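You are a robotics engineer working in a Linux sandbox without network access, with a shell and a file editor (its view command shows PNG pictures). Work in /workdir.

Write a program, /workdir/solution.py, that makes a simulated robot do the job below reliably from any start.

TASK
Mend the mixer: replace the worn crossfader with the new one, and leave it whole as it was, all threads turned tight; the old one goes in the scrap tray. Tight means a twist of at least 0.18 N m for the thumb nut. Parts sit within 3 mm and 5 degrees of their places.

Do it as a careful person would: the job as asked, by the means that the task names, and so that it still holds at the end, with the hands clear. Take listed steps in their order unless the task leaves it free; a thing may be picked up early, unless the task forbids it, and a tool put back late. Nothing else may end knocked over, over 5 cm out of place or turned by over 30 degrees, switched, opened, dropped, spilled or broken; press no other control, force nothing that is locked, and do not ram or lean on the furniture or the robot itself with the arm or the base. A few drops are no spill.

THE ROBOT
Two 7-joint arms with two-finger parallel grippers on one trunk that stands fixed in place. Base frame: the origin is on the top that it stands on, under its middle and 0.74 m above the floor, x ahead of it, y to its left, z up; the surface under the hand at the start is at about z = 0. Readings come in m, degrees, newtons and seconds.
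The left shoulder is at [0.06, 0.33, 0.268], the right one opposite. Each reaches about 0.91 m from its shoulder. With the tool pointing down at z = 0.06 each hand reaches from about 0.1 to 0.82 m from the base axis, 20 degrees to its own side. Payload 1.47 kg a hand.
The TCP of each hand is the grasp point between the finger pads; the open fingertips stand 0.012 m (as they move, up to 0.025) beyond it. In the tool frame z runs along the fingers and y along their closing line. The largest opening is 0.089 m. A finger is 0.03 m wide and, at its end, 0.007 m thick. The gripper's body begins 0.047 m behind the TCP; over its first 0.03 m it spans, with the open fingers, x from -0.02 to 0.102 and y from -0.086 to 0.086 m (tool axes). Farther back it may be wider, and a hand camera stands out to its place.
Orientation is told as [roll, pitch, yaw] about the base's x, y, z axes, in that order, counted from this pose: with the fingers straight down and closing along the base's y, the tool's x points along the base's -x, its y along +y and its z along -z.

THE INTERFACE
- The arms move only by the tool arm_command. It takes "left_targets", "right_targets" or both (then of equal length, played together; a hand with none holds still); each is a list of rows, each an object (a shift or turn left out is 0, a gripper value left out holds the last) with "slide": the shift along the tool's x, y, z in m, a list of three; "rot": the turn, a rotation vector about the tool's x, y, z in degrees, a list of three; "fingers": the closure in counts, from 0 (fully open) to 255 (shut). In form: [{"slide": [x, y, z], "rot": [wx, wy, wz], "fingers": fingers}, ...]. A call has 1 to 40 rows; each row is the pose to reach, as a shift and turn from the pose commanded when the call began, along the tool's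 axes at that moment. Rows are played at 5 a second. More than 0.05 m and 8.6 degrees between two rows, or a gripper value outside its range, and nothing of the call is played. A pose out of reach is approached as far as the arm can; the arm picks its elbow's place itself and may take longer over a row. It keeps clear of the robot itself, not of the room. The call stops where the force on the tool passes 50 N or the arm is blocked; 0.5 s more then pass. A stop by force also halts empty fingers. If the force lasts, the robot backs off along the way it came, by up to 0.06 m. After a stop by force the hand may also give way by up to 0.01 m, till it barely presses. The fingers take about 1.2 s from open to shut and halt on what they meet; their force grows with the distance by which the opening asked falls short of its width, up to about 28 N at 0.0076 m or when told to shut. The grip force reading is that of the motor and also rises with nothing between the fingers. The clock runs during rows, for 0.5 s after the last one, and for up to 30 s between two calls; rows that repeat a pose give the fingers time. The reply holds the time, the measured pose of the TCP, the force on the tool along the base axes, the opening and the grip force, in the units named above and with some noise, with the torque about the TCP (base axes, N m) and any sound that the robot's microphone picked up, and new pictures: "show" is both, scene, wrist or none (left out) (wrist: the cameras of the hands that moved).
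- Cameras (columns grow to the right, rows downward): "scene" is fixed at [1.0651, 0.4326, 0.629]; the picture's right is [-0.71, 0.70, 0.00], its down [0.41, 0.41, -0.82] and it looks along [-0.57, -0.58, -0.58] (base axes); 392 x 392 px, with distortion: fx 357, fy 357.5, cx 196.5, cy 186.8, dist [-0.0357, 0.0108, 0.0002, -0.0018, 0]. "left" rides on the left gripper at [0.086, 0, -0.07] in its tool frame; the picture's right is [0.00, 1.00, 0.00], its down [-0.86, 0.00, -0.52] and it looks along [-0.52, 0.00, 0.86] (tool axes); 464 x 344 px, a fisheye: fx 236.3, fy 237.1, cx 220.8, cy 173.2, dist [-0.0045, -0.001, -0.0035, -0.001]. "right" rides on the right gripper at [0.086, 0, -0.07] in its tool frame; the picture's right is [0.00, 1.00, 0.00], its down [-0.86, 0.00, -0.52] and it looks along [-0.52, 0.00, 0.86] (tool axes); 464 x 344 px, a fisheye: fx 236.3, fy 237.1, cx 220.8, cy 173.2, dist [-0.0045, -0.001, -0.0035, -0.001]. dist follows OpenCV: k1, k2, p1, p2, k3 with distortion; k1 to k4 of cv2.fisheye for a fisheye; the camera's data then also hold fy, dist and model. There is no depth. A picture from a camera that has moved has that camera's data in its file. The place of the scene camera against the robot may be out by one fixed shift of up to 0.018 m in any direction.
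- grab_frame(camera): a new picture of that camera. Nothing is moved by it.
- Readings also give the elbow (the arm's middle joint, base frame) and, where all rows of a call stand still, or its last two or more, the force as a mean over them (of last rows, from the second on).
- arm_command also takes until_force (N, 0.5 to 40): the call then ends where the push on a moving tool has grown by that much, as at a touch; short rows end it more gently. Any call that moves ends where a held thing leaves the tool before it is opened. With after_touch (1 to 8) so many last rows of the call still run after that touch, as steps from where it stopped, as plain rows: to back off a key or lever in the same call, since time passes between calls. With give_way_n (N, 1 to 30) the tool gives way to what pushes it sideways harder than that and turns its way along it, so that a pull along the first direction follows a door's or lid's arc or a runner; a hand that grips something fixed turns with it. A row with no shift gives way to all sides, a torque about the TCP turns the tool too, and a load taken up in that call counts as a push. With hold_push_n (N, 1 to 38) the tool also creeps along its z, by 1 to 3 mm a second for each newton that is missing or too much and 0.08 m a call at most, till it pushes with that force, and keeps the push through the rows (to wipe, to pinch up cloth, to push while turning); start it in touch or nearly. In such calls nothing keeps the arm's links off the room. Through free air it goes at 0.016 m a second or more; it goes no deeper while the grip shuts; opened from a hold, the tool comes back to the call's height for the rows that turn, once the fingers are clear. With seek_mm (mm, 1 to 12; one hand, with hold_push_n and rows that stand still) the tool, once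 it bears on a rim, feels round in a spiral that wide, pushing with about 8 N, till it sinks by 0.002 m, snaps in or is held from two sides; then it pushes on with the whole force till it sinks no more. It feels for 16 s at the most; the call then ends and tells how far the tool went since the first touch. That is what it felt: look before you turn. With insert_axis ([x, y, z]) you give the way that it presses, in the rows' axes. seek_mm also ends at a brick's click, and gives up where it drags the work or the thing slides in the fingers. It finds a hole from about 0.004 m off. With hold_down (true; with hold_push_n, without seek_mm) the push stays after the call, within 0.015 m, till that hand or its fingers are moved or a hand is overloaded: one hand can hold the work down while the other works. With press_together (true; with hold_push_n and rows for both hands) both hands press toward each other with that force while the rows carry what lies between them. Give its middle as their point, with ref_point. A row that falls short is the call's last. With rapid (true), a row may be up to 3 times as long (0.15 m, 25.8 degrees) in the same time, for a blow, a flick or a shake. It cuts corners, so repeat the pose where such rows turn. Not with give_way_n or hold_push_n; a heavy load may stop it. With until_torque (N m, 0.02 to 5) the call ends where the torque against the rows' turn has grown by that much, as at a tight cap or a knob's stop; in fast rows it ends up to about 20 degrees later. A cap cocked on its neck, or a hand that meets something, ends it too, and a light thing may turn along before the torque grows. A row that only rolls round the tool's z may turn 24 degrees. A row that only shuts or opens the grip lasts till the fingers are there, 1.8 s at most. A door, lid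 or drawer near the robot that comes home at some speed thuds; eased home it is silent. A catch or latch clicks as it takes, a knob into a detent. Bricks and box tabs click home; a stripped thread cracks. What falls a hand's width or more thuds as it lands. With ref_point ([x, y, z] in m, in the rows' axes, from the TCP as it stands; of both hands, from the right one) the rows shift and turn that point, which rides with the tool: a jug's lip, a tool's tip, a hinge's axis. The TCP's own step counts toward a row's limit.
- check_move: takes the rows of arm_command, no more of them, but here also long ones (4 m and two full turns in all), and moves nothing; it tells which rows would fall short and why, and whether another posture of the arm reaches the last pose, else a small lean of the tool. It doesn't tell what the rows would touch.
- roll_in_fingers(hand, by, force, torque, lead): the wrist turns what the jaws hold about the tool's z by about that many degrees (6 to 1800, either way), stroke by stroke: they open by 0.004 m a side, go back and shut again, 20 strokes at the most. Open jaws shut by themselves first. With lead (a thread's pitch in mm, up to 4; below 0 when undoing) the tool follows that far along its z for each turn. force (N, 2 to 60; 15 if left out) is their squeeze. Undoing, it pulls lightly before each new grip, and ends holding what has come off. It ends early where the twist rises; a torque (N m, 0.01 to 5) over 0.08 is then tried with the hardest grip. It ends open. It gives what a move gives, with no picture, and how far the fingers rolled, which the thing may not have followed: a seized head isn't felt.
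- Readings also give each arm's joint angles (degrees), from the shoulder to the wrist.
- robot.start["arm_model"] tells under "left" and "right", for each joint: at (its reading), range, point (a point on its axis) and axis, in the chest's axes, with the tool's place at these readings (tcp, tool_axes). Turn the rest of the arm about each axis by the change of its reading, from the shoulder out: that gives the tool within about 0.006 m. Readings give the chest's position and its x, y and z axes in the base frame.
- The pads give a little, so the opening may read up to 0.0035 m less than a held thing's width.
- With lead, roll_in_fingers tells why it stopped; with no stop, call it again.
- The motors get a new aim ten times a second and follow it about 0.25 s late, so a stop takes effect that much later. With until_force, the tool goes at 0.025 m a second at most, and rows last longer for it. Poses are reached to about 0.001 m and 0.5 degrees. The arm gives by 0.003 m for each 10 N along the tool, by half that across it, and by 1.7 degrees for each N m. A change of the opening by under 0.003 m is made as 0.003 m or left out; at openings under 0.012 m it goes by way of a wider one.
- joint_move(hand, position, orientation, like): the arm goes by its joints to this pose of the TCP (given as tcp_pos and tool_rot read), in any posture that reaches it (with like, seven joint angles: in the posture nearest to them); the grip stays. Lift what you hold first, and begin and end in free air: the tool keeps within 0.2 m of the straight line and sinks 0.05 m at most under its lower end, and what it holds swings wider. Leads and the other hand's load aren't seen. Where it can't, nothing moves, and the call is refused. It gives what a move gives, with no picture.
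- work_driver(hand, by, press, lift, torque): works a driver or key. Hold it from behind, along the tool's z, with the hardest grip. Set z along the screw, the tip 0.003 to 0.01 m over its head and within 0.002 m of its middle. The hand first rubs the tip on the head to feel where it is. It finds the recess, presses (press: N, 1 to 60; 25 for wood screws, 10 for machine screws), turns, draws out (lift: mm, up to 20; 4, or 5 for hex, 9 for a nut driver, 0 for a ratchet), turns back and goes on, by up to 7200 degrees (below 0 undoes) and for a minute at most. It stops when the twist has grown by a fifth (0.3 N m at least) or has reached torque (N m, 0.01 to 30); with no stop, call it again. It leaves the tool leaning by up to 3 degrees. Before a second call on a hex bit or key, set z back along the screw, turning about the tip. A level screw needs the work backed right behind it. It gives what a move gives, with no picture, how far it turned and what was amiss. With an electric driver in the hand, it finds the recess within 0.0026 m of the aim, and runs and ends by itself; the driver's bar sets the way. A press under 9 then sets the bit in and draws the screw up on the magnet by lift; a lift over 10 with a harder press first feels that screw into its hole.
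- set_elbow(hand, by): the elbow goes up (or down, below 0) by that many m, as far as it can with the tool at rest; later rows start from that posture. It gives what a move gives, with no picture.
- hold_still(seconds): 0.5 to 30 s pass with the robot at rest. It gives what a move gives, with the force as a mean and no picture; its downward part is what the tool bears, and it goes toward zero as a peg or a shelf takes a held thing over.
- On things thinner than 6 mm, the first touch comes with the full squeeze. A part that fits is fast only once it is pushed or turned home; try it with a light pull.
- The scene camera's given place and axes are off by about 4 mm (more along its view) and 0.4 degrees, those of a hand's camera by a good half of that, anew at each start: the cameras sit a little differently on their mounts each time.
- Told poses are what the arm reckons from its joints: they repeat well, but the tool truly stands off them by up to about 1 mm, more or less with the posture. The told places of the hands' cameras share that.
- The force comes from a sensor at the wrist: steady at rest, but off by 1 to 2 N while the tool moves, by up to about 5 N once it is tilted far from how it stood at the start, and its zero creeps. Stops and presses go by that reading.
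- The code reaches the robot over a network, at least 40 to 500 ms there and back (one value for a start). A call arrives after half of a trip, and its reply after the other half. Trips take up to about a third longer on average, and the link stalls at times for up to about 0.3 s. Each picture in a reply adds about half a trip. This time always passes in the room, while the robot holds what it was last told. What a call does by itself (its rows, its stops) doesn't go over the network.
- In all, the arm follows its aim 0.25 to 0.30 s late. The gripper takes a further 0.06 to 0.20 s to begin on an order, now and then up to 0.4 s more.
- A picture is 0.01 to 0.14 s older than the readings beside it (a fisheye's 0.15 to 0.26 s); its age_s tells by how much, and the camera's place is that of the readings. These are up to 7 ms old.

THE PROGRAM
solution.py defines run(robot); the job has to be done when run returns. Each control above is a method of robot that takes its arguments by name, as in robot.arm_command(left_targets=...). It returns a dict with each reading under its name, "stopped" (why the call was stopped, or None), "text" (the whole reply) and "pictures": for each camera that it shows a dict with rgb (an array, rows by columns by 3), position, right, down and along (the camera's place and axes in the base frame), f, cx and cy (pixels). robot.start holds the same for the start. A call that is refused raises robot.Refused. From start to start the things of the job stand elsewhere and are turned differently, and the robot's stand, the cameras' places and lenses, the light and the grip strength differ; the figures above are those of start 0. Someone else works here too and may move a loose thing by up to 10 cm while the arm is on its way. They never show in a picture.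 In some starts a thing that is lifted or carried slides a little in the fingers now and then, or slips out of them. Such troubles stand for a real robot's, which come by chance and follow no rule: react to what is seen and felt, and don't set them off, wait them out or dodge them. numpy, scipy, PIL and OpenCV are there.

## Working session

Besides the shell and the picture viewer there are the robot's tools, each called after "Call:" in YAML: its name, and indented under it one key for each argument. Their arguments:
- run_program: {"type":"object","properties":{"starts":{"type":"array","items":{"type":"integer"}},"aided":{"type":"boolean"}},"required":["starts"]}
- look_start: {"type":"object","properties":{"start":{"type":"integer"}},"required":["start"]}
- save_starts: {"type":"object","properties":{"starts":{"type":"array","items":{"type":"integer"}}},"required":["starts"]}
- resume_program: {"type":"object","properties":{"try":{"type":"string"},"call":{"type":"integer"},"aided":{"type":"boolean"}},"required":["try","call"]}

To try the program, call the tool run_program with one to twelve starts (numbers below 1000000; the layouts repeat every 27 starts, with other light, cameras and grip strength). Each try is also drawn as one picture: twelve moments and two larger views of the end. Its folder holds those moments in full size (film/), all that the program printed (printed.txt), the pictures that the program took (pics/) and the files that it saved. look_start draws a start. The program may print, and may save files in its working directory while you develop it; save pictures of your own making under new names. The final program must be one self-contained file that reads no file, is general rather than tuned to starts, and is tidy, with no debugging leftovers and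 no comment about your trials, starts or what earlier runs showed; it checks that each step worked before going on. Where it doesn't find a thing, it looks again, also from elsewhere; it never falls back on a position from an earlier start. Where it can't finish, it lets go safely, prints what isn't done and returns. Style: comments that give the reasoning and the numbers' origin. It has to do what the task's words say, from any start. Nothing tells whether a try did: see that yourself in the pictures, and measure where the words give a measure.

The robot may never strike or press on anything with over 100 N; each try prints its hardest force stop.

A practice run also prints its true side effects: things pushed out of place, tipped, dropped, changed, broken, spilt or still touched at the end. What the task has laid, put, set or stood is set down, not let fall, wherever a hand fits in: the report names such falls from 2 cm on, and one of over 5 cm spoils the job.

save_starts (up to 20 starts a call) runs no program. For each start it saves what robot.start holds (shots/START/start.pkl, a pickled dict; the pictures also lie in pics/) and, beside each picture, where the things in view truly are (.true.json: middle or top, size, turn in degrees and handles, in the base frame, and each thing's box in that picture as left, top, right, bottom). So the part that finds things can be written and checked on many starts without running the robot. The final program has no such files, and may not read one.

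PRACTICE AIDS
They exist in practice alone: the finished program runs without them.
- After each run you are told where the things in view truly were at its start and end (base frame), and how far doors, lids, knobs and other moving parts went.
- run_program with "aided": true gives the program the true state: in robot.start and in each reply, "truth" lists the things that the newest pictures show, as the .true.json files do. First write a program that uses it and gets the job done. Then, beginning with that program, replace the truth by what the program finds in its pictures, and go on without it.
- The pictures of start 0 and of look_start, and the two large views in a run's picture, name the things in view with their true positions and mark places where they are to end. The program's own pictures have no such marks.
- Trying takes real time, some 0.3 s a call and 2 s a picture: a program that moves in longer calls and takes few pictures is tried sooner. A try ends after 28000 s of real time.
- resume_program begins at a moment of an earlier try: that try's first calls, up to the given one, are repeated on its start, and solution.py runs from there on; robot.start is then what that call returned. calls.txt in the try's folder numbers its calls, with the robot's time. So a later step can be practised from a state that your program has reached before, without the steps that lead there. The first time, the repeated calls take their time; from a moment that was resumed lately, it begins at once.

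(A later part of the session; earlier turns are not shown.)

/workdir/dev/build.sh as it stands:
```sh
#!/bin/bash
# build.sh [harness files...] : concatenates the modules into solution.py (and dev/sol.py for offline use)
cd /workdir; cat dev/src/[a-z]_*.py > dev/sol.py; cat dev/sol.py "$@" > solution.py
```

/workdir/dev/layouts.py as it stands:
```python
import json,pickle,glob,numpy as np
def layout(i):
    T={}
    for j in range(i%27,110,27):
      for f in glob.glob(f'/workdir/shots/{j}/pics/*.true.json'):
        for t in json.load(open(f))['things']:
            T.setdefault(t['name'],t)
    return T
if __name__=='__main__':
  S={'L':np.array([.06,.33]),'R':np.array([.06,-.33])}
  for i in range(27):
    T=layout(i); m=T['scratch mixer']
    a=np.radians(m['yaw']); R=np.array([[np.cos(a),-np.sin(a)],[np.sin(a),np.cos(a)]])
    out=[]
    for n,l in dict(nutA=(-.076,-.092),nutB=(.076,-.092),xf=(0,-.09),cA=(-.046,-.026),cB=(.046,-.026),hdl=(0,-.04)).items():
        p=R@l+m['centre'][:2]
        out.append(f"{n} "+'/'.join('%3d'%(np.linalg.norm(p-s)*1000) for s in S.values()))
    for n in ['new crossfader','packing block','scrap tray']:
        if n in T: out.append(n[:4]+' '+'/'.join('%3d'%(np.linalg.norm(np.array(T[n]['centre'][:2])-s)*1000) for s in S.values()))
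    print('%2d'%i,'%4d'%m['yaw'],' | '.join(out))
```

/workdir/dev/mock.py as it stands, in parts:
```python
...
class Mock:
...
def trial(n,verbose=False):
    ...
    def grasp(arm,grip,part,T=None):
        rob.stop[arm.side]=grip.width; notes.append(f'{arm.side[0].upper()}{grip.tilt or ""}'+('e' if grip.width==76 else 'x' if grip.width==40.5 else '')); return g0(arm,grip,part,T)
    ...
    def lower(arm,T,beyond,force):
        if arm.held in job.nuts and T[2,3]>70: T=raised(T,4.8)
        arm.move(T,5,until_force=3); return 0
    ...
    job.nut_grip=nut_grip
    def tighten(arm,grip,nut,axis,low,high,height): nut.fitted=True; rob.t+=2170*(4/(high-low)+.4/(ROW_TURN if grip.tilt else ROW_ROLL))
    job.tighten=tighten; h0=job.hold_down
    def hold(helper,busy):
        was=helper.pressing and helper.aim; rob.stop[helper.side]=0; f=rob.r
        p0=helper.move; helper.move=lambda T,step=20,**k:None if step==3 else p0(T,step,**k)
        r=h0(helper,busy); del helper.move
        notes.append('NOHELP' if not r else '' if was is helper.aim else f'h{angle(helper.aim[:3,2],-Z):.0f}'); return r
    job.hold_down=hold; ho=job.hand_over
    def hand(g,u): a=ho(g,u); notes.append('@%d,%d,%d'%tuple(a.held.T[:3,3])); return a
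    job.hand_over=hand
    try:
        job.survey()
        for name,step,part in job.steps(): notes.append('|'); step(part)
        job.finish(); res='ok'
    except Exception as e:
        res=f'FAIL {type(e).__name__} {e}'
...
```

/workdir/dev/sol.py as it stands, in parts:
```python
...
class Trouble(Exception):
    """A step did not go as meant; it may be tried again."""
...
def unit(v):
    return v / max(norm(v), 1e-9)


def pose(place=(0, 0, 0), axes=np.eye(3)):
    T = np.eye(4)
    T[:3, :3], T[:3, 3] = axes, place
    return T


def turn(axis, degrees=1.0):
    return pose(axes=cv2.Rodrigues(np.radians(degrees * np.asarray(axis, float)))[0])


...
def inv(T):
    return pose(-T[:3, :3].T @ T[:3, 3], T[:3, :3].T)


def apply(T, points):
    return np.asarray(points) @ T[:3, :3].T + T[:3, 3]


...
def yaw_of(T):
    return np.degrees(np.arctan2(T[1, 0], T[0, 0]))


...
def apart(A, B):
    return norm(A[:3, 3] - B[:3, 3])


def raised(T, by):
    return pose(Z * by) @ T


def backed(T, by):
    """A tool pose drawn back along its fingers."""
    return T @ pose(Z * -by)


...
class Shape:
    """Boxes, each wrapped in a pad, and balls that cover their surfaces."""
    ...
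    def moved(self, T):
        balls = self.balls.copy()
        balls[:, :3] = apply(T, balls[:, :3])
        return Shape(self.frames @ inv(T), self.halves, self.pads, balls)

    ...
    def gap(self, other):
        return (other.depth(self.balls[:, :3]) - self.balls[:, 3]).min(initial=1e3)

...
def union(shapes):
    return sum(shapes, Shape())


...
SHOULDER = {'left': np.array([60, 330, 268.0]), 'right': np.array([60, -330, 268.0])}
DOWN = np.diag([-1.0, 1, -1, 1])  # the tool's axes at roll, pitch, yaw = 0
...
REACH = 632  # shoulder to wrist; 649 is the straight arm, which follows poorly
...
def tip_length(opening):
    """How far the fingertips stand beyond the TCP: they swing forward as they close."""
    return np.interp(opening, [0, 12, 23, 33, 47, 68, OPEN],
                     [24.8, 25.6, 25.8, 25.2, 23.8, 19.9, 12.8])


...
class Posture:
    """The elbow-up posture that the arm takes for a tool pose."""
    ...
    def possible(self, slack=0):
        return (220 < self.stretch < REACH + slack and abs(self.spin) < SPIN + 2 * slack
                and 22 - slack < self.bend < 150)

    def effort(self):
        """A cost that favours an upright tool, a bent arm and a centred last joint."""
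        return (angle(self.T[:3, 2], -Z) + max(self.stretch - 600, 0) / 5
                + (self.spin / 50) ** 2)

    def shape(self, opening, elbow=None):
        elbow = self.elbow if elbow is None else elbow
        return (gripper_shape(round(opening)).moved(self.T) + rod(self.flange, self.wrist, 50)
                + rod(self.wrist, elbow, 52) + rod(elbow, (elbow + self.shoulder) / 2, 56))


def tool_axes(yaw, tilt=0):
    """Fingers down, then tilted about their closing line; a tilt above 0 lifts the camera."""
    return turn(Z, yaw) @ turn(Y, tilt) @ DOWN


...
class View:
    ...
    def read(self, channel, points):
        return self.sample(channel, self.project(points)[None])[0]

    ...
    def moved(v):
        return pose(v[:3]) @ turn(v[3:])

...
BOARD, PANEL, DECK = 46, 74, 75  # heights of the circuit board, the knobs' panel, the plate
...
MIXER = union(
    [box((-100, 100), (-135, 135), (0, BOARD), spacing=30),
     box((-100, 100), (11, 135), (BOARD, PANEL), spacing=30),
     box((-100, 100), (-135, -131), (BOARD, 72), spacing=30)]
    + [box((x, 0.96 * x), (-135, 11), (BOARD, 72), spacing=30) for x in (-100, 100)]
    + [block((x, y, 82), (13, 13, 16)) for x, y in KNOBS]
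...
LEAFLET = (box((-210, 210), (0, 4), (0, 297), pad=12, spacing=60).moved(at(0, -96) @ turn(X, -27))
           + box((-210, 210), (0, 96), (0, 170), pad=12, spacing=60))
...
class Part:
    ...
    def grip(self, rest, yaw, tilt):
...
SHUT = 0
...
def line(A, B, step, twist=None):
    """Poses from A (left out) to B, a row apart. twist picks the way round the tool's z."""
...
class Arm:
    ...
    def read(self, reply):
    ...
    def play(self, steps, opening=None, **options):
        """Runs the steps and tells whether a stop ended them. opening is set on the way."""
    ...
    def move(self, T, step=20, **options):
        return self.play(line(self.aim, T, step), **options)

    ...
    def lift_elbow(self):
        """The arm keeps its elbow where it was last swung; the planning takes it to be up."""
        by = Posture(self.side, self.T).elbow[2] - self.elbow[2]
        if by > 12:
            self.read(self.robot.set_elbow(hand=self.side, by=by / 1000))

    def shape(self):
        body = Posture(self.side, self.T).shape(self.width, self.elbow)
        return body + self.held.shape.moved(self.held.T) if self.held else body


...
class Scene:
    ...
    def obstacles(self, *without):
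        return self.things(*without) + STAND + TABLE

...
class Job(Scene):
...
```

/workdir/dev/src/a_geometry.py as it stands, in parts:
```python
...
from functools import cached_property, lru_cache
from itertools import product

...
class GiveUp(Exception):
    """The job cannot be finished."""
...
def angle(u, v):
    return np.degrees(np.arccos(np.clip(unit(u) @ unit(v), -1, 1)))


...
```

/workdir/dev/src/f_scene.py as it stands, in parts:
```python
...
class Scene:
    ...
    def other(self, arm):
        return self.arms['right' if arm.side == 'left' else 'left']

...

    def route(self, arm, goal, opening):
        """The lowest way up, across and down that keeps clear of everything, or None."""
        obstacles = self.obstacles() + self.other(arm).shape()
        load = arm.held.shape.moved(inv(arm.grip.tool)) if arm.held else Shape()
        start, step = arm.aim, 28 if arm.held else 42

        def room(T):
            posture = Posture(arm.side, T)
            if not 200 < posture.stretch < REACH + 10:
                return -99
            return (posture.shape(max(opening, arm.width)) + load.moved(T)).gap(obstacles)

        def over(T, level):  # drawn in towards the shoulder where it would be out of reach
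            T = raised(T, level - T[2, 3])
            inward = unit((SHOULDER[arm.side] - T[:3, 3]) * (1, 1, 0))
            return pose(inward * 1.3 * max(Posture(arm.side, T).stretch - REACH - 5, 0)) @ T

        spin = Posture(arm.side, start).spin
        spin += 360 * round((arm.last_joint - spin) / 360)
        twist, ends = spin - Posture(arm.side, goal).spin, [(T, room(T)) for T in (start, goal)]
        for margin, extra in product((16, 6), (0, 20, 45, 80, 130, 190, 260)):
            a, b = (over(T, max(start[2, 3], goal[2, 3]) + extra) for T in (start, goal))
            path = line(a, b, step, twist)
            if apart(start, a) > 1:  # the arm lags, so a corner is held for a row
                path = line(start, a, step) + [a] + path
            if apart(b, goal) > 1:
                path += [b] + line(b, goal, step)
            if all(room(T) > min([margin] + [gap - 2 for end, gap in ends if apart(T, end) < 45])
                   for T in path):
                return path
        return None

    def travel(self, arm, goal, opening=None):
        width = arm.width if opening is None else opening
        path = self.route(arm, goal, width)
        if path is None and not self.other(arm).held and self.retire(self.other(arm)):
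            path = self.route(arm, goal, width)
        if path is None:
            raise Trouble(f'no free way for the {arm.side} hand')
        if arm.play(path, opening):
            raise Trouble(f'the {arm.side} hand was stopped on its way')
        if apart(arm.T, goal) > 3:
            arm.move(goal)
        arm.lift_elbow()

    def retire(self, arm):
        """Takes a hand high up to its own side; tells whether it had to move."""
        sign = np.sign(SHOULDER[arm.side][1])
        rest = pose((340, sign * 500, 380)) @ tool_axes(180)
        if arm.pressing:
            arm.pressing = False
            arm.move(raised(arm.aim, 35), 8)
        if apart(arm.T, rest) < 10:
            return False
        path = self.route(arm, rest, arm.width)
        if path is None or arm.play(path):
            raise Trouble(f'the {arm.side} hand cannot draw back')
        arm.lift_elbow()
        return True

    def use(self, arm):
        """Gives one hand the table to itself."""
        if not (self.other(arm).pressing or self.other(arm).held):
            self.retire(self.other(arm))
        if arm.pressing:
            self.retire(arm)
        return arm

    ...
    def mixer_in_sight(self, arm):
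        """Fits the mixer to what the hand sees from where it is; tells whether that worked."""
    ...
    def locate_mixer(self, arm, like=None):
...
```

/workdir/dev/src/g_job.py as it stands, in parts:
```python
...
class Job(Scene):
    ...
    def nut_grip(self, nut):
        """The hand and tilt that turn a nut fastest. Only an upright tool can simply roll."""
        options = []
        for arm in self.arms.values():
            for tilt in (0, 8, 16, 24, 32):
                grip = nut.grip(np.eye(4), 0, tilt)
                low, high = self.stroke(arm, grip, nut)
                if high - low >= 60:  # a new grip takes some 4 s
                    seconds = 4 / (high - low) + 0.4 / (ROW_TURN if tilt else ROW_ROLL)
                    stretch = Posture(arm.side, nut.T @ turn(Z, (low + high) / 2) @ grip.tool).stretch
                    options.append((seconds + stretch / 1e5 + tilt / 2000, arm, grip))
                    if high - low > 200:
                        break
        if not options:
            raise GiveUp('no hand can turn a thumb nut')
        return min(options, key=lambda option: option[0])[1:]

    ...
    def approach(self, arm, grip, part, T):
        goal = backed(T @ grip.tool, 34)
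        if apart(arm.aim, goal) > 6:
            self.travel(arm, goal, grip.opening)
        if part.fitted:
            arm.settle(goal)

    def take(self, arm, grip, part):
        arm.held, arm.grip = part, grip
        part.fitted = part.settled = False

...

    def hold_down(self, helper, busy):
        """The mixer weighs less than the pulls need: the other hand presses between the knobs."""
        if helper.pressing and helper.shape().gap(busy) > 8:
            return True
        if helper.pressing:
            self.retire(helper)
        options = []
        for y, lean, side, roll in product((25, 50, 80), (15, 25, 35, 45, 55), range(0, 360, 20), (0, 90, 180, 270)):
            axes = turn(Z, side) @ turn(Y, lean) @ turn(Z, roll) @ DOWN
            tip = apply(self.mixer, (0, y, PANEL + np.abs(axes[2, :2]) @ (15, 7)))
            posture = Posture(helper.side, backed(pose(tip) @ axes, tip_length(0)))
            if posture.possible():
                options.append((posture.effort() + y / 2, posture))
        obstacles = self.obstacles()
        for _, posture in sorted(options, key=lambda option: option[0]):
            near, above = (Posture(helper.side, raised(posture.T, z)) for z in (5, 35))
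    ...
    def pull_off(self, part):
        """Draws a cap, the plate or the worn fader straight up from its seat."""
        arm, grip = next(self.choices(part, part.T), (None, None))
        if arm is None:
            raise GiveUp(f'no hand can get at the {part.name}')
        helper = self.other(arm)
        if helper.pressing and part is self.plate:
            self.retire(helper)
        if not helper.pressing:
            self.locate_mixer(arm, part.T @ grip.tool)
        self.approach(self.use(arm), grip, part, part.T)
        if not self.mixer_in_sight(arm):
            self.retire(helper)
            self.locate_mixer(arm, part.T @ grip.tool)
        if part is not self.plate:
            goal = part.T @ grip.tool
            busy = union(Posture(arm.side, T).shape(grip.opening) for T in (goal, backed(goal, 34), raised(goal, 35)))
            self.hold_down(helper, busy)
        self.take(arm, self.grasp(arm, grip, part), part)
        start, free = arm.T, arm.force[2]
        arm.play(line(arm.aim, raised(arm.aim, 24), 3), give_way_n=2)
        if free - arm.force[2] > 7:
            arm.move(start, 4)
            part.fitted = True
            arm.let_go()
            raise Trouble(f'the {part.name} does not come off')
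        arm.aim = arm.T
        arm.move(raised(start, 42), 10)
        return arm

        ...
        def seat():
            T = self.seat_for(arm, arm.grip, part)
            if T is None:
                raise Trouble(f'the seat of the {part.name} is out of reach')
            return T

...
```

```bash
cd /workdir; python3 - <<'E'
import re
p='dev/src/g_job.py'; s=open(p).read()
a=s.index("        helper = self.other(arm)\n        if helper.pressing and part is self.plate:")
b=s.index("        self.take(arm, self.grasp(arm, grip, part), part)\n        start, free")
s=s[:a]+'''        helper, goal = self.other(arm), part.T @ grip.tool
        busy = union(Posture(arm.side, T).shape(grip.opening) for T in (goal, backed(goal, 34), raised(goal, 40)))
        if helper.pressing and (part is self.plate or helper.shape().gap(busy) < 10):
            self.retire(helper)
        if not helper.pressing:
            self.locate_mixer(arm, goal)
        self.approach(self.use(arm), grip, part, part.T)
        if not self.mixer_in_sight(arm):
            self.retire(helper)
            self.locate_mixer(arm, goal)
            self.approach(arm, grip, part, part.T)
        if part is not self.plate and not helper.pressing:
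            self.hold_down(helper, busy)
'''+s[b:]
s=s.replace('''        if helper.pressing and helper.shape().gap(busy) > 8:
            return True
        if helper.pressing:
            self.retire(helper)
        options = []
        for y, lean''','''        options = []
        for y, lean''')
open(p,'w').write(s)
p='dev/src/f_scene.py'; s=open(p).read()
a=s.index("    def retire(self, arm):"); b=s.index("    def use(self, arm):")
s=s[:a]+'''    def retire(self, arm, first=True):
        """Takes a hand high up to its own side; tells whether it had to move."""
        sign = np.sign(SHOULDER[arm.side][1])
        rest = pose((340, sign * 500, 380)) @ tool_axes(180)
        if arm.pressing:
            arm.pressing = False
            arm.move(raised(arm.aim, 35), 8)
        if apart(arm.T, rest) < 10:
            return False
        path = self.route(arm, rest, arm.width)
        if path is None and first and self.retire(self.other(arm), False):
            path = self.route(arm, rest, arm.width)
        if path is None or arm.play(path):
            raise Trouble(f'the {arm.side} hand cannot draw back')
        arm.lift_elbow()
        return True

'''+s[b:]
open(p,'w').write(s)
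E
dev/build.sh; OMP_NUM_THREADS=1 timeout 570 python3 dev/mock.py 2>&1 | cut -c1-260
```

```text
1 ok 753s cpu 11 | h25 L|h25 L|h25 L|<270> L|<270> L|L|h25 L|Re L @389,-280,89|L|<270> L|<270> L|L|L|L
0 ok 780s cpu 12 | h15 L|h15 L|h25 L|<270> L|<270> L|L|h15 L Re @459,-209,89|Re L @459,-210,90|L|<270> L|<270> L|R|L|L
2 ok 701s cpu 12 | NOHELP L|NOHELP L|NOHELP L|<270> L|<270> L|L|NOHELP Le|Re L @389,-279,89|L|<270> L|<270> L|L|L|L
3 ok 783s cpu 17 | h25 L|NOHELP R|h15 L|<270> R|<270> L|L|h15 L|R32x Re L @389,-279,90|L|<270> R|<270> L|L|L|L
4 ok 1088s cpu 10 | h15 L8|h25 L8|h25 L|<80> L24|<270> L|L|h15 L8 Re @460,-279,90|Re L8 @460,-279,89|L|<80> L24|<270> L|L|R8|L-8
5 ok 771s cpu 11 | h15 L|h15 L|h25 L|<270> L|<270> L|L|h15 L|R8x R8e L @670,-70,90|L|<270> L|<270> L|L|L|L
7 ok 1016s cpu 9 | h15 L|h15 L|h25 L|<110> L24|<270> L|L|h15 L Re @459,-210,90|R8e L @459,-280,90|L|<110> L24|<270> L|R|L|L
6 ok 730s cpu 19 | NOHELP L|NOHELP L|NOHELP L|<270> R|<270> L|L|NOHELP Le|R16e L @460,280,90|L|<270> R|<270> L|L|R|L
8 ok 745s cpu 10 | h15 L|h35 L|h25 L|<270> L|<270> L|L|h15 L|R16e L @389,-279,89|L|<270> L|<270> L|L|L|L
9 FAIL Trouble no free way for the left hand 495s cpu 25 | NOHELP L8|NOHELP L|h25 L|<120> L16|<270> L|L|NOHELP L8e|R8e
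10 FAIL Trouble no free way for the right hand 557s cpu 20 | h15 R|h25 R|NOHELP R|<270> R|<120> R24|R|h15 Re|R8e Le
11 ok 687s cpu 13 | NOHELP L|NOHELP L|NOHELP L|<270> L|<270> L|L|NOHELP Le|R8e L @460,-280,89|L|<270> L|<270> L|L|L|L
12 ok 742s cpu 18 | NOHELP L|NOHELP L|NOHELP L|<270> R|<270> L|L|NOHELP Le|R16x Re L @460,-280,90|L|<270> R|<270> L|L|R|L
13 FAIL Trouble no free way for the left hand 377s cpu 18 | NOHELP L|NOHELP L|NOHELP L|<270> L|<270> L|L|NOHELP Le|R8e
14 ok 742s cpu 11 | h15 L|h15 L|h25 L|<270> L|<270> L|L|h15 L|R8e L @669,0,90|L|<270> L|<270> L|L|L|L
15 ok 742s cpu 25 | NOHELP L|NOHELP L|NOHELP L|<270> R|<270> L|L|NOHELP Le|R16x Re L @390,-280,90|L|<270> R|<270> L|L|R|L
16 ok 700s cpu 16 | NOHELP L|NOHELP L|NOHELP L|<270> L|<270> L|L|NOHELP Le|Re L @390,-280,89|L|<270> L|<270> L|L|L|L
19 ok 1032s cpu 12 | h15 L|NOHELP R|h25 L|<120> R24|<270> L|R|h15 L Re @390,-280,89|Re L @390,-280,89|R|<120> R24|<270> L|L|R|L
21 ok 731s cpu 14 | NOHELP L|NOHELP L|NOHELP L|<270> R|<270> L|L|NOHELP Le|R8x Re L @389,-279,89|L|<270> R|<270> L|L|L|L
18 FAIL Trouble the right hand cannot draw back 403s cpu 29 | NOHELP L|NOHELP L|h25 L|<270> L|<270> L|L|NOHELP Le|Le R24
23 ok 736s cpu 12 | h15 L|NOHELP L|h15 L|<270> L|<270> L|L|h15 Le|R16e L @389,-280,89|L|<270> L|<270> L|L|L|L
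20 ok 894s cpu 15 | NOHELP L|NOHELP L|NOHELP L|<270> L|<140> L16|L|NOHELP Le|Le R16 @249,279,319|L|<270> L|<140> L16|L|L|L
25 FAIL Trouble no free way for the left hand 158s cpu 6 | h15 L|h25 R|h45 L
22 ok 719s cpu 26 | NOHELP L|NOHELP L|NOHELP L|<270> R|<270> L|L|NOHELP Le|R24e L16 @459,280,89|L|<270> R|<270> L|L|L|L
24 FAIL Trouble no free way for the left hand 499s cpu 9 | NOHELP L|NOHELP L|NOHELP L|<270> L|<130> L24|L|NOHELP Le|Rx R8e
26 ok 687s cpu 13 | NOHELP L|NOHELP L|NOHELP L|<270> L|<270> L|L|NOHELP Le|R16e L @390,-280,90|L|<270> L|<270> L|L|L|L
```

```bash
cd /workdir; python3 dev/layouts.py | cut -c1-150; cat > v/t3.py <<'E'
import sys; sys.path.insert(0,'/workdir/dev')
from mock import *
import collections
def hd(self,helper,busy):
    options=[]
    for y, lean, side, roll in product((25, 50, 80), (15, 25, 35, 45, 55,65), range(0, 360, 20), (0, 90, 180, 270)):
        axes = turn(Z, side) @ turn(Y, lean) @ turn(Z, roll) @ DOWN
        tip = apply(self.mixer, (0, y, PANEL + np.abs(axes[2, :2]) @ (15, 7)))
        posture = Posture(helper.side, backed(pose(tip) @ axes, tip_length(0)))
        if posture.possible(): options.append((y,lean,side,roll,posture))
    C=collections.Counter(); ob=self.obstacles()
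    for *k,p in options:
        near, above = (Posture(helper.side, raised(p.T, z)) for z in (5, 35))
        r=(above.possible(slack=7), near.shape(0).gap(ob)>4, near.shape(0).gap(LEAFLET.moved(self.leaflet))>4, min(q.shape(0).gap(busy) for q in (near, above)) > 14)
        C[tuple(map(int,r))]+=1
        if all(r): C['route',bool(self.route(helper,above.T,0))]+=1
    print(len(options),dict(C), 'mixer',self.mixer[:2,3],yaw_of(self.mixer),'leaflet',self.leaflet[:2,3],yaw_of(self.leaflet)); raise GiveUp
Job.hold_down=hd
for n in (2,6,11,12,16,20): trial(n)
E
OMP_NUM_THREADS=1 python3 v/t3.py
```

```text
 0  144 nutA 685/795 | nutB 543/759 | xf 613/772 | cA 638/723 | cB 549/699 | hdl 597/723 | new  709/554 | pack 891/641 | scra 806/490
 1  136 nutA 665/874 | nutB 550/874 | xf 604/869 | cA 602/806 | cB 528/806 | hdl 573/819 | new  874/569 | scra 692/543
 2   59 nutA 580/737 | nutB 633/883 | xf 600/809 | cA 525/749 | cB 561/839 | hdl 554/796 | new  858/699 | pack 765/683 | scra 632/577
 3  112 nutA 692/681 | nutB 581/713 | xf 633/691 | cA 628/620 | cB 556/641 | hdl 600/643 | new  811/807 | scra 729/504
 4  119 nutA 774/802 | nutB 661/811 | xf 714/801 | cA 710/736 | cB 637/742 | hdl 682/751 | new  688/529 | scra 806/490
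 5  139 nutA 638/818 | nutB 510/809 | xf 572/808 | cA 581/748 | cB 499/742 | hdl 546/758 | new  784/715 | scra 729/504
 6   75 nutA 697/697 | nutB 678/808 | xf 681/749 | cA 626/672 | cB 613/744 | hdl 632/717 | new  887/737 | scra 712/556
 7  131 nutA 754/774 | nutB 620/752 | xf 685/757 | cA 701/703 | cB 616/688 | hdl 663/708 | new  806/565 | scra 887/496
 8  126 nutA 685/797 | nutB 570/808 | xf 624/797 | cA 622/731 | cB 548/738 | hdl 593/747 | new  946/745 | scra 729/504
 9   87 nutA 734/771 | nutB 697/860 | xf 710/812 | cA 662/733 | cB 637/791 | hdl 662/772 | new  751/711 | pack 824/655 | scra 723/550
10   75 nutA 820/655 | nutB 771/738 | xf 790/692 | cA 747/613 | cB 715/668 | hdl 743/651 | new  972/720 | scra 806/490
11   57 nutA 660/682 | nutB 691/821 | xf 670/750 | cA 598/684 | cB 619/771 | hdl 621/732 | new  816/689 | pack 769/673 | scra 729/504
12   67 nutA 672/664 | nutB 670/789 | xf 664/724 | cA 603/651 | cB 602/730 | hdl 614/697 | new  857/745 | pack 824/655 | scra 729/504
13   59 nutA 605/679 | nutB 638/822 | xf 615/749 | cA 543/685 | cB 566/774 | hdl 567/733 | new  894/726 | scra 675/549
14  143 nutA 616/830 | nutB 487/817 | xf 549/818 | cA 560/760 | cB 477/751 | hdl 525/768 | new  816/549 | scra 662/536
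15   73 nutA 690/685 | nutB 675/800 | xf 676/740 | cA 620/663 | cB 609/737 | hdl 627/708 | new  873/761 | pack 824/655 | scra 729/504
16   38 nutA 584/638 | nutB 659/790 | xf 616/713 | cA 538/669 | cB 588/761 | hdl 573/714 | new  773/696 | pack 824/655 | scra 729/504
17  133 nutA 687/859 | nutB 571/860 | xf 626/854 | cA 624/791 | cB 550/792 | hdl 595/804 | pack 765/683 | scra 658/537
18   80 nutA 639/725 | nutB 625/839 | xf 626/779 | cA 569/703 | cB 559/776 | hdl 576/747 | new  571/564 | scra 720/539
19  134 nutA 758/746 | nutB 616/711 | xf 686/723 | cA 710/674 | cB 621/651 | hdl 669/674 | new  982/658 | scra 806/490
20   38 nutA 637/691 | nutB 718/842 | xf 673/766 | cA 594/719 | cB 647/811 | hdl 631/765 | new  650/600 | scra 729/504
21   63 nutA 679/669 | nutB 688/799 | xf 678/732 | cA 612/660 | cB 618/743 | hdl 628/708 | new  872/737 | pack 891/641 | scra 691/489
22   73 nutA 701/654 | nutB 676/765 | xf 682/707 | cA 629/630 | cB 612/701 | hdl 633/674 | new  863/740 | scra 729/504
23  121 nutA 655/816 | nutB 560/849 | xf 603/827 | cA 587/755 | cB 524/777 | hdl 565/779 | new  879/721 | scra 658/537
24   37 nutA 655/686 | nutB 734/838 | xf 690/762 | cA 611/713 | cB 664/805 | hdl 648/759 | new  758/669 | pack 824/655 | scra 657/518
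25  -97 nutA 359/324 | nutB 504/175 | xf 431/249 | cA 414/312 | cB 497/229 | hdl 449/264 | new  134/544 | pack 243/421 | scra 290/479
26   36 nutA 606/663 | nutB 689/815 | xf 642/739 | cA 564/696 | cB 618/787 | hdl 601/740 | new  825/760 | scra 614/522
186 {(1, 1, 1, 0): 74, (1, 0, 1, 0): 37, (1, 1, 1, 1): 15, ('route', False): 15, (1, 0, 1, 1): 18, (1, 0, 0, 1): 41, (1, 0, 0, 0): 1} mixer [574. 269.] 59.00000000000001 leaflet [284. 155.] 89.0
2 FAIL GiveUp  52s cpu 5 |
465 {(1, 1, 1, 0): 244, (1, 0, 1, 0): 61, (1, 1, 1, 1): 36, ('route', False): 36, (1, 0, 1, 1): 35, (1, 0, 0, 0): 15, (1, 0, 0, 1): 74} mixer [605.  97.] 75.0 leaflet [306. -67.] 85.0
6 FAIL GiveUp  52s cpu 8 |
369 {(1, 1, 1, 0): 195, (1, 0, 1, 0): 70, (1, 0, 0, 0): 19, (1, 1, 1, 1): 12, ('route', False): 12, (1, 0, 1, 1): 28, (1, 0, 0, 1): 45} mixer [609. 136.] 57.00000000000001 leaflet [295. -74.] 84.0
11 FAIL GiveUp  52s cpu 4 |
486 {(1, 1, 1, 0): 264, (1, 0, 1, 0): 82, (1, 1, 1, 1): 21, ('route', False): 21, (1, 0, 1, 1): 31, (1, 0, 0, 0): 13, (1, 0, 0, 1): 75} mixer [586.  98.] 67.0 leaflet [304. -35.] 89.0
12 FAIL GiveUp  52s cpu 6 |
368 {(1, 1, 1, 0): 173, (1, 0, 1, 0): 114, (1, 1, 1, 1): 15, ('route', False): 15, (1, 0, 1, 1): 30, (1, 0, 0, 1): 36} mixer [576. 169.] 38.0 leaflet [261.  49.] 88.0
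16 FAIL GiveUp  52s cpu 5 |
215 {(1, 1, 1, 0): 96, (1, 0, 1, 0): 72, (1, 0, 0, 0): 3, (1, 1, 1, 1): 11, ('route', False): 11, (1, 0, 1, 1): 27, (1, 0, 0, 1): 6} mixer [638. 173.] 38.0 leaflet [283.  10.] 89.0
20 FAIL GiveUp  52s cpu 4 |
```

```bash
cd /workdir; cat > v/t3.py <<'E'
import sys; sys.path.insert(0,'/workdir/dev')
from mock import *
import collections
def hd(self,helper,busy):
    options=[]
    for y, lean, side, roll in product((25, 50, 80), (15, 25, 35, 45, 55,65), range(0, 360, 20), (0, 90, 180, 270)):
        axes = turn(Z, side) @ turn(Y, lean) @ turn(Z, roll) @ DOWN
        tip = apply(self.mixer, (0, y, PANEL + np.abs(axes[2, :2]) @ (15, 7)))
        posture = Posture(helper.side, backed(pose(tip) @ axes, tip_length(0)))
        if posture.possible(): options.append((y,lean,side,roll,posture))
    ob=self.obstacles(); n=0
    for *k,p in options:
        near, above = (Posture(helper.side, raised(p.T, z)) for z in (5, 35))
        r=(above.possible(slack=7), near.shape(0).gap(ob)>4, min(q.shape(0).gap(busy) for q in (near, above)) > 14)
        if all(r) and n<3:
            n+=1; print(k, 'other at',self.other(helper).T[:3,3].round(), 'helper',helper.T[:3,3].round())
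            for z in (35,70,120,200,300):
                q=Posture(helper.side,raised(p.T,z)); print('   ',z,round(q.stretch),[[round(q.shape(w).gap(o)) for o in (LEAFLET.moved(self.leaflet),MIXER.moved(self.mixer),self.other(helper).shape())] for w in (0,89)])
    raise GiveUp
Job.hold_down=hd
for n in (2,6,16): trial(n)
E
OMP_NUM_THREADS=1 python3 v/t3.py
```

```text
[25, 45, 180, 0] other at [651. 223. 140.] helper [ 340. -500.  380.]
    35 616 [[28, 35, 38], [28, 32, 38]]
    70 618 [[48, 70, 5], [48, 65, 5]]
    120 623 [[74, 113, -42], [74, 114, -42]]
    200 639 [[92, 189, -91], [92, 193, -91]]
    300 673 [[79, 287, -56], [79, 293, -56]]
[25, 45, 200, 0] other at [651. 223. 140.] helper [ 340. -500.  380.]
    35 578 [[52, 35, 42], [52, 36, 42]]
    70 578 [[68, 69, 13], [68, 68, 13]]
    120 581 [[94, 113, -25], [94, 117, -25]]
    200 595 [[135, 189, -70], [135, 195, -70]]
    300 628 [[154, 287, -54], [154, 294, -54]]
[25, 55, 200, 0] other at [651. 223. 140.] helper [ 340. -500.  380.]
    35 572 [[30, 35, 58], [30, 34, 58]]
    70 569 [[46, 70, 38], [46, 67, 38]]
    120 568 [[76, 113, -9], [76, 115, -9]]
    200 576 [[128, 189, -56], [128, 194, -56]]
    300 600 [[171, 288, -68], [171, 293, -68]]
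2 FAIL GiveUp  52s cpu 2 |
[25, 25, 240, 90] other at [692.  74. 140.] helper [ 340. -500.  380.]
    35 507 [[94, 35, 28], [94, 12, 28]]
    70 512 [[101, 70, 14], [101, 46, 14]]
    120 523 [[108, 115, -10], [108, 96, -10]]
    200 550 [[115, 190, -51], [115, 176, -54]]
    300 598 [[112, 288, -41], [112, 276, -26]]
[25, 25, 240, 180] other at [692.  74. 140.] helper [ 340. -500.  380.]
    35 508 [[95, 35, 21], [95, 36, 3]]
    70 513 [[101, 68, 12], [101, 69, -4]]
    120 524 [[109, 112, -9], [109, 119, -9]]
    200 552 [[115, 189, -36], [115, 198, -36]]
    300 600 [[111, 287, -49], [111, 298, -49]]
[25, 45, 180, 0] other at [692.  74. 140.] helper [ 340. -500.  380.]
    35 500 [[54, 35, 26], [54, 28, 26]]
    70 499 [[72, 70, 3], [72, 63, 3]]
    120 503 [[107, 114, -25], [107, 113, -25]]
    200 519 [[129, 190, -54], [129, 193, -54]]
    300 556 [[134, 288, -46], [134, 292, -38]]
6 FAIL GiveUp  52s cpu 3 |
[25, 55, 160, 0] other at [631.  98. 140.] helper [ 340. -500.  380.]
    35 596 [[34, 35, 42], [34, 31, 42]]
    70 597 [[53, 70, 14], [53, 63, 14]]
    120 601 [[73, 113, -27], [73, 112, -27]]
    200 615 [[81, 189, -90], [81, 192, -90]]
    300 644 [[67, 288, -52], [67, 291, -50]]
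[25, 55, 180, 0] other at [631.  98. 140.] helper [ 340. -500.  380.]
    35 540 [[42, 35, 53], [42, 34, 53]]
    70 539 [[58, 70, 31], [58, 66, 31]]
    120 541 [[86, 113, -10], [86, 115, -10]]
    200 553 [[120, 189, -75], [120, 194, -75]]
    300 583 [[126, 288, -63], [126, 293, -63]]
[25, 55, 200, 0] other at [631.  98. 140.] helper [ 340. -500.  380.]
    35 518 [[57, 35, 49], [57, 31, 28]]
    70 516 [[73, 70, 35], [73, 65, 27]]
    120 513 [[98, 114, -11], [98, 115, -11]]
    200 515 [[137, 190, -57], [137, 194, -57]]
    300 537 [[149, 288, -61], [149, 294, -61]]
16 FAIL GiveUp  52s cpu 3 |
```

```bash
cd /workdir; python3 - <<'E'
p='dev/src/f_scene.py'; s=open(p).read()
a=s.index("    def route(self, arm, goal, opening):"); b=s.index("    def travel(self")
s=s[:a]+'''    def route(self, arm, goal, opening):
        """The lowest way up, across and down that keeps clear of everything, or None.

        Where something is overhead, the way begins or ends with a move along the fingers.
        """
        obstacles, rooms = self.obstacles() + self.other(arm).shape(), {}
        load = arm.held.shape.moved(inv(arm.grip.tool)) if arm.held else Shape()
        start, step = arm.aim, 28 if arm.held else 42

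        def room(T):
            if T.tobytes() not in rooms:
                posture = Posture(arm.side, T)
                body = posture.shape(max(opening, arm.width)) + load.moved(T)
                reached = 200 < posture.stretch < REACH + 10
                rooms[T.tobytes()] = body.gap(obstacles) if reached else -99
            return rooms[T.tobytes()]

        def over(T, level):  # drawn in towards the shoulder where it would be out of reach
            T = raised(T, level - T[2, 3])
            inward = unit((SHOULDER[arm.side] - T[:3, 3]) * (1, 1, 0))
            return pose(inward * 1.3 * max(Posture(arm.side, T).stretch - REACH - 5, 0)) @ T

        spin = Posture(arm.side, start).spin
        spin += 360 * round((arm.last_joint - spin) / 360)
        twist = spin - Posture(arm.side, goal).spin
        backs = sorted(product((0, 70, 150, 240), repeat=2), key=sum)
        for margin, back, extra in product((14, 5), backs, (0, 20, 45, 80, 130, 190, 260)):
            first, last = backed(start, back[0]), backed(goal, back[1])
            level = max(first[2, 3], last[2, 3]) + extra
            stops = [start, first, over(first, level), over(last, level), last, goal]
            legs = [line(stops[i], stops[i + 1], step, twist if i == 2 else None)
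                    for i in range(5) if i == 2 or apart(stops[i], stops[i + 1]) > 1]
            if all(room(T) > min([margin] + [room(end) - 2 for end in (start, goal) if apart(T, end) < 45])
                   for leg in legs[::-1] for T in leg):
                return [T for leg in legs for T in leg + leg[-1:]][:-1]  # the arm lags: hold each corner
        return None

'''+s[b:]
open(p,'w').write(s)
E
dev/build.sh; OMP_NUM_THREADS=1 timeout 570 python3 dev/mock.py 2>&1 | cut -c1-260
```

```text
1 ok 754s cpu 12 | h25 L|h35 L|h25 L|<270> L|<270> L|L|h25 L|Re L @389,-280,89|L|<270> L|<270> L|L|L|L
0 ok 778s cpu 14 | h15 L|h15 L|h25 L|<270> L|<270> L|L|h15 L Re @459,-209,89|Re L @459,-210,90|L|<270> L|<270> L|R|L|L
3 ok 799s cpu 15 | h15 L|h25 R|h15 L|<270> R|<270> L|L|h15 L|R32x Re L @389,-279,90|L|<270> R|<270> L|L|L|L
2 ok 717s cpu 19 | h55 L|NOHELP L|NOHELP L|<270> L|<270> L|L|NOHELP Le|Re L @390,-279,89|L|<270> L|<270> L|L|L|L
5 ok 769s cpu 14 | h15 L|h25 L|h25 L|<270> L|<270> L|L|h15 L|R8x R8e L @670,-70,90|L|<270> L|<270> L|L|L|L
4 ok 1092s cpu 14 | h15 L8|h35 L8|h25 L|<80> L24|<270> L|L|h15 L8 Re @460,-279,90|Re L8 @460,-279,89|L|<80> L24|<270> L|L|R8|L-8
7 ok 1017s cpu 12 | h15 L|h15 L|h25 L|<110> L24|<270> L|L|h15 L Re @460,-210,90|R8e L @459,-280,90|L|<110> L24|<270> L|R|L|L
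6 ok 785s cpu 13 | h25 L|NOHELP L|h25 L|<270> R|<270> L|L|h35 Le|R16e L @460,279,90|L|<270> R|<270> L|L|R|L
9 ok 969s cpu 18 | h25 L8|h55 L|h15 L|<120> L16|<270> L|L|h35 L8e|R8e L8 @529,279,90|L|<120> L16|<270> L|L|L|L-8
8 ok 747s cpu 12 | h15 L|h15 L|h25 L|<270> L|<270> L|L|h15 L|R16e L @389,-279,90|L|<270> L|<270> L|L|L|L
11 ok 736s cpu 17 | h55 L|NOHELP L|h25 L|<270> L|<270> L|L|h45 Le|R8e L @459,-280,90|L|<270> L|<270> L|L|L|L
10 FAIL Trouble no free way for the right hand 581s cpu 26 | h15 R|h35 R|h35 R|<270> R|<120> R24|R|h25 Re|R8e Le
13 ok 743s cpu 19 | h55 L|NOHELP L|h35 L|<270> L|<270> L|L|h45 Le|R8e L @669,-140,89|L|<270> L|<270> L|L|L|L
12 ok 793s cpu 16 | h35 L|NOHELP L|h25 L|<270> R|<270> L|L|h35 Le|R16x Re L @460,-279,90|L|<270> R|<270> L|L|R|L
15 ok 792s cpu 18 | h35 L|NOHELP L|h25 L|<270> R|<270> L|L|h35 Le|R16x Re L @390,-279,90|L|<270> R|<270> L|L|R|L
14 ok 748s cpu 14 | h15 L|h25 L|h25 L|<270> L|<270> L|L|h15 L|R8e L @669,0,90|L|<270> L|<270> L|L|L|L
18 FAIL Trouble the right hand cannot draw back 453s cpu 20 | h25 L|h45 L|h45 L|<270> L|<270> L|L|h45 Le|Le R24
16 ok 717s cpu 23 | NOHELP L|NOHELP L|h55 L|<270> L|<270> L|L|NOHELP Le|Re L @389,-280,90|L|<270> L|<270> L|L|L|L
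19 ok 1049s cpu 15 | h15 L|h55 R|h25 L|<120> R24|<270> L|R|h15 L Re @390,-280,90|Re L @390,-280,89|R|<120> R24|<270> L|L|R|L
20 ok 894s cpu 21 | NOHELP L|NOHELP L|NOHELP L|<270> L|<140> L16|L|NOHELP Le|Le R16 @249,279,319|L|<270> L|<140> L16|L|L|L
21 ok 768s cpu 17 | h45 L|NOHELP L|h55 L|<270> R|<270> L|L|h45 Le|R8x Re L @389,-280,90|L|<270> R|<270> L|L|L|L
22 ok 769s cpu 18 | h25 L|NOHELP L|h35 L|<270> R|<270> L|L|h35 Le|R24e L16 @459,280,90|L|<270> R|<270> L|L|L|L
23 ok 756s cpu 13 | h15 L|h25 L|h15 L|<270> L|<270> L|L|h15 Le|R16e L @389,-280,90|L|<270> L|<270> L|L|L|L
24 ok 914s cpu 14 | NOHELP L|NOHELP L|NOHELP L|<270> L|<130> L24|L|NOHELP Le|Rx R8e L @460,279,90|L|<270> L|<130> L24|L|L|L
25 FAIL Trouble no free way for the left hand 771s cpu 18 | h15 L|h35 R|h45 L|<270> R|<270> L|L|h15 L|Rx Re L @390,279,90|L|<270> R|<270> L|L
26 ok 704s cpu 18 | NOHELP L|NOHELP L|h55 L|<270> L|<270> L|L|NOHELP Le|R16e L @389,-280,90|L|<270> L|<270> L|L|L|L
```

```bash
cd /workdir; python3 - <<'E'
p='dev/src/g_job.py'; s=open(p).read()
a=s.index("    def hold_down(self, helper, busy):"); b=s.index("        self.take(arm, self.grasp(arm, grip, part), part)\n        start, free")
s=s[:a]+'''    def braces(self, helper, part):
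        """Tool poses that press a shut hand on the mixer against a pull on the part, best first."""
        spots = [(x, y, PANEL) for x in (-85, -28, 0, 28, 85) for y in (25, 55, 85, 120)]
        if self.plate.fitted:
            spots += [(x, y, DECK) for x in (-85, 85) for y in (-55, -10)] + [(x, -120, DECK) for x in (-40, 40)]
        sides, options = [(100, X), (100, -X), (135, Y), (135, -Y)], []
        for spot in spots:
            # The push that keeps a mixer of 20 N from tipping over any side under a pull of 25 N.
            push = max((25 * (d - part.seat[:3, 3] @ n) - 20 * d) / (d - spot @ n) for d, n in sides)
            point = apply(self.mixer, spot)
            facing = np.degrees(np.arctan2(*(SHOULDER[helper.side] - point)[1::-1]))
            for lean, side, roll in product((20, 35, 50, 65), range(-60, 61, 20), (0, 90, 270)):
                axes = turn(Z, facing + side) @ turn(Y, lean) @ turn(Z, roll) @ DOWN
                corner = Z * (np.abs(axes[2, :2]) @ (15, 7))  # the tips touch with a corner
                posture = Posture(helper.side, backed(pose(point + corner) @ axes, tip_length(0)))
                if push < 45 and posture.possible():
                    options.append((posture.effort() + 3 * push, posture.T))
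        obstacles = self.obstacles()
        return [T for _, T in sorted(options, key=lambda option: option[0])
                if Posture(helper.side, raised(T, 5)).shape(0).gap(obstacles) > 4
                and Posture(helper.side, raised(T, 30)).possible(slack=7)]

    def plan_pull(self, part):
        """The hand and grip for a pull, and the other hand's brace: the mixer is too light for it."""
        choices, braces = list(islice(self.choices(part, part.T), 16)), {}
        if not choices:
            raise GiveUp(f'no hand can get at the {part.name}')
        for arm, grip in choices if part is not self.plate else ():
            helper, goal = self.other(arm), part.T @ grip.tool
            busy = union(Posture(arm.side, T).shape(grip.opening)
                         for T in (goal, backed(goal, 34), raised(goal, 45)))
            if helper not in braces:
                braces[helper] = [(T, Posture(helper.side, T).shape(0)) for T in self.braces(helper, part)]
            clear = [T for T, body in braces[helper] if body.gap(busy) > 14]
            if clear:
                kept = [T for T in clear if helper.pressing and apart(T, helper.T) < 8]
                return arm, grip, (kept or clear)[0]
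        return *choices[0], None

    def hold_down(self, helper, T):
        """Presses by position: the arm then acts as a spring and pushes back as hard as needed."""
        self.travel(helper, raised(T, 30), SHUT)
        helper.pressing = True
        met = helper.lower(T, 8, 4)
        if met is None or abs(met) > 7:
            raise Trouble('the mixer is not under the helping hand')
        free = helper.force[2]
        for _ in range(3):
            if helper.force[2] - free < 12:
                helper.move(raised(helper.aim, -(18 - helper.force[2] + free) / 4), 3)

    # ---- taking apart

    def pull_off(self, part):
        """Draws a cap, the plate or the worn fader straight up from its seat."""
        arm, grip, brace = self.plan_pull(part)
        helper = self.other(arm)
        if brace is None or not helper.pressing or apart(brace, helper.T) > 8:
            self.retire(helper)
            self.locate_mixer(arm, part.T @ grip.tool)
            arm, grip, brace = self.plan_pull(part)
            if brace is not None:
                self.hold_down(self.other(arm), brace)
        self.approach(self.use(arm), grip, part, part.T)
        if not self.mixer_in_sight(arm):
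            raise Trouble('the mixer is not where it was')
'''+s[b:]
open(p,'w').write(s)
p='dev/src/a_geometry.py'; s=open(p).read()
s=s.replace("from itertools import product","from itertools import islice, product")
open(p,'w').write(s)
p='dev/mock.py'; s=open(p).read()
a=s.index("    def hold(helper,busy):"); b=s.index("    job.hold_down=hold")
s=s[:a]+'''    def hold(helper,T):
        rob.stop[helper.side]=0
        p0=helper.move; helper.move=lambda T,step=20,**k:None if step==3 else p0(T,step,**k)
        h0(helper,T); del helper.move
        notes.append(f'h{angle(helper.aim[:3,2],-Z):.0f}(%d,%d)'%tuple(apply(inv(job.mixer)@T,(0,0,25))[:2].round()))
    pp=job.plan_pull
    def plan_pull(part):
        r=pp(part)
        if r[2] is None and part is not job.plate: notes.append('NOHELP')
        return r
    job.plan_pull=plan_pull
'''+s[b:]
open(p,'w').write(s)
E
dev/build.sh; OMP_NUM_THREADS=1 timeout 570 python3 dev/mock.py 2>&1 | sed 's/|<[^@]*|L|h/..h/' | cut -c1-200
```

```text
1 ok 787s cpu 21 | h20(0,25) L|h35(0,55) L|h35(0,55) L..h20(0,25) L|Re L @389,-280,90|L|<270> L|<270> L|L|L|L
0 ok 808s cpu 23 | h20(0,25) L|h35(0,55) L|h35(0,55) L..h20(0,25) L Re @459,-209,89|Re L @459,-210,89|L|<270> L|<270> L|R|L|L
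2 ok 805s cpu 19 | h65(-40,-120) L|h35(-28,55) L|h35(0,55) L..h20(-85,25) Le|Re L @389,-280,89|L|<270> L|<270> L|L|L|L
3 ok 848s cpu 22 | h20(-28,25) L|h35(-28,55) R|h35(85,55) L..h20(-28,25) L|R32x Re L @390,-279,89|L|<270> R|<270> L|L|L|L
4 ok 1108s cpu 20 | h20(-28,25) L8|h35(0,55) L8|h35(0,55) L..h20(-28,25) L8 Re @460,-279,90|Re L8 @460,-279,89|L|<80> L24|<270> L|L|R8|L-8
5 ok 785s cpu 22 | h20(28,25) L|L|h35(85,55) L..h20(28,25) L|R8x R8e L @670,-70,90|L|<270> L|<270> L|L|L|L
7 ok 1029s cpu 19 | h20(0,25) L|h35(-85,55) L|h35(0,55) L..h20(0,25) L Re @460,-210,90|R8e L @460,-280,90|L|<110> L24|<270> L|R|L|L
6 ok 848s cpu 23 | h20(-28,25) L|h35(-28,55) L|h35(0,55) L..h20(-28,25) Le|R16e L @459,279,89|L|<270> R|<270> L|L|R|L
9 ok 993s cpu 19 | h20(-28,25) L8|h35(-85,55) L|h20(0,55) L..h20(-28,25) L8e|R8e L8 @530,279,90|L|<120> L16|<270> L|L|L|L-8
8 ok 783s cpu 21 | h20(-28,25) L|h35(0,55) L|h35(0,55) L..h20(-28,25) L|R16e L @389,-279,90|L|<270> L|<270> L|L|L|L
11 ok 817s cpu 22 | h20(-85,25) L|h35(-85,55) L|h35(0,55) L..h20(-85,25) Le|R8e L @460,-280,89|L|<270> L|<270> L|L|L|L
10 FAIL Trouble no free way for the right hand 607s cpu 28 | h20(28,25) R|h20(0,55) R|h35(28,55) R|<270> R|<120> R24|R|h20(28,25) Re|R8e Le
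13 ok 791s cpu 20 | h35(-28,25) L|h65(-85,-55) L|h35(0,55) L..h20(-85,25) Le|R8e L @669,-139,89|L|<270> L|<270> L|L|L|L
12 ok 857s cpu 24 | h20(-28,25) L|h35(-28,55) L|h35(0,55) L..h20(-85,25) Le|R16x Re L @460,-279,90|L|<270> R|<270> L|L|R|L
15 ok 858s cpu 23 | h20(-28,25) L|h35(-28,55) L|h35(0,55) L..h20(-28,25) Le|R16x Re L @390,-280,90|L|<270> R|<270> L|L|R|L
14 ok 758s cpu 19 | h20(-28,25) L|h35(0,55) L|L..h20(28,25) L|R8e L @669,0,90|L|<270> L|<270> L|L|L|L
18 FAIL Trouble the right hand cannot draw back 501s cpu 21 | h20(-28,25) L|h35(-28,55) L|h35(28,55) L..h20(-28,25) Le|Le R24
16 ok 772s cpu 16 | h65(-40,-120) L|L|h35(0,55) L..h50(28,25) Le|Re L @390,-280,90|L|<270> L|<270> L|L|L|L
20 ok 938s cpu 17 | h65(-40,-120) L|L|L..h35(-85,55) Le|Le R16 @250,279,319|L|<270> L|<140> L16|L|L|L
19 ok 1080s cpu 17 | h20(0,25) L|h50(-28,25) R|h35(0,55) L|<120> R24|<270> L|R|h20(0,25) L Re @390,-280,89|Re L @390,-279,89|R|<120> R24|<270> L|L|R|L
22 ok 797s cpu 17 | h20(-28,25) L|h35(-28,55) L|L..h20(-28,25) Le|R24e L16 @459,280,90|L|<270> R|<270> L|L|L|L
21 ok 837s cpu 20 | h20(-28,25) L|h50(-28,25) L|h35(0,55) L..h20(-85,25) Le|R8x Re L @389,-279,90|L|<270> R|<270> L|L|L|L
24 ok 953s cpu 12 | h65(-40,-120) L|L|L..h35(-85,55) Le|Rx R8e L @460,279,89|L|<270> L|<130> L24|L|L|L
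23 ok 758s cpu 14 | h20(28,25) L|h35(0,55) L|L..h20(28,25) Le|R16e L @389,-280,90|L|<270> L|<270> L|L|L|L
26 ok 733s cpu 14 | h65(-40,-120) L|L|L..h50(0,25) Le|R16e L @389,-280,90|L|<270> L|<270> L|L|L|L
25 FAIL Trouble no free way for the left hand 795s cpu 18 | h20(-28,25) L|h50(-40,-120) R|h35(0,85) L..h20(-28,25) L|Rx Re L @390,279,89|L|<270> R|<270> L|L
```

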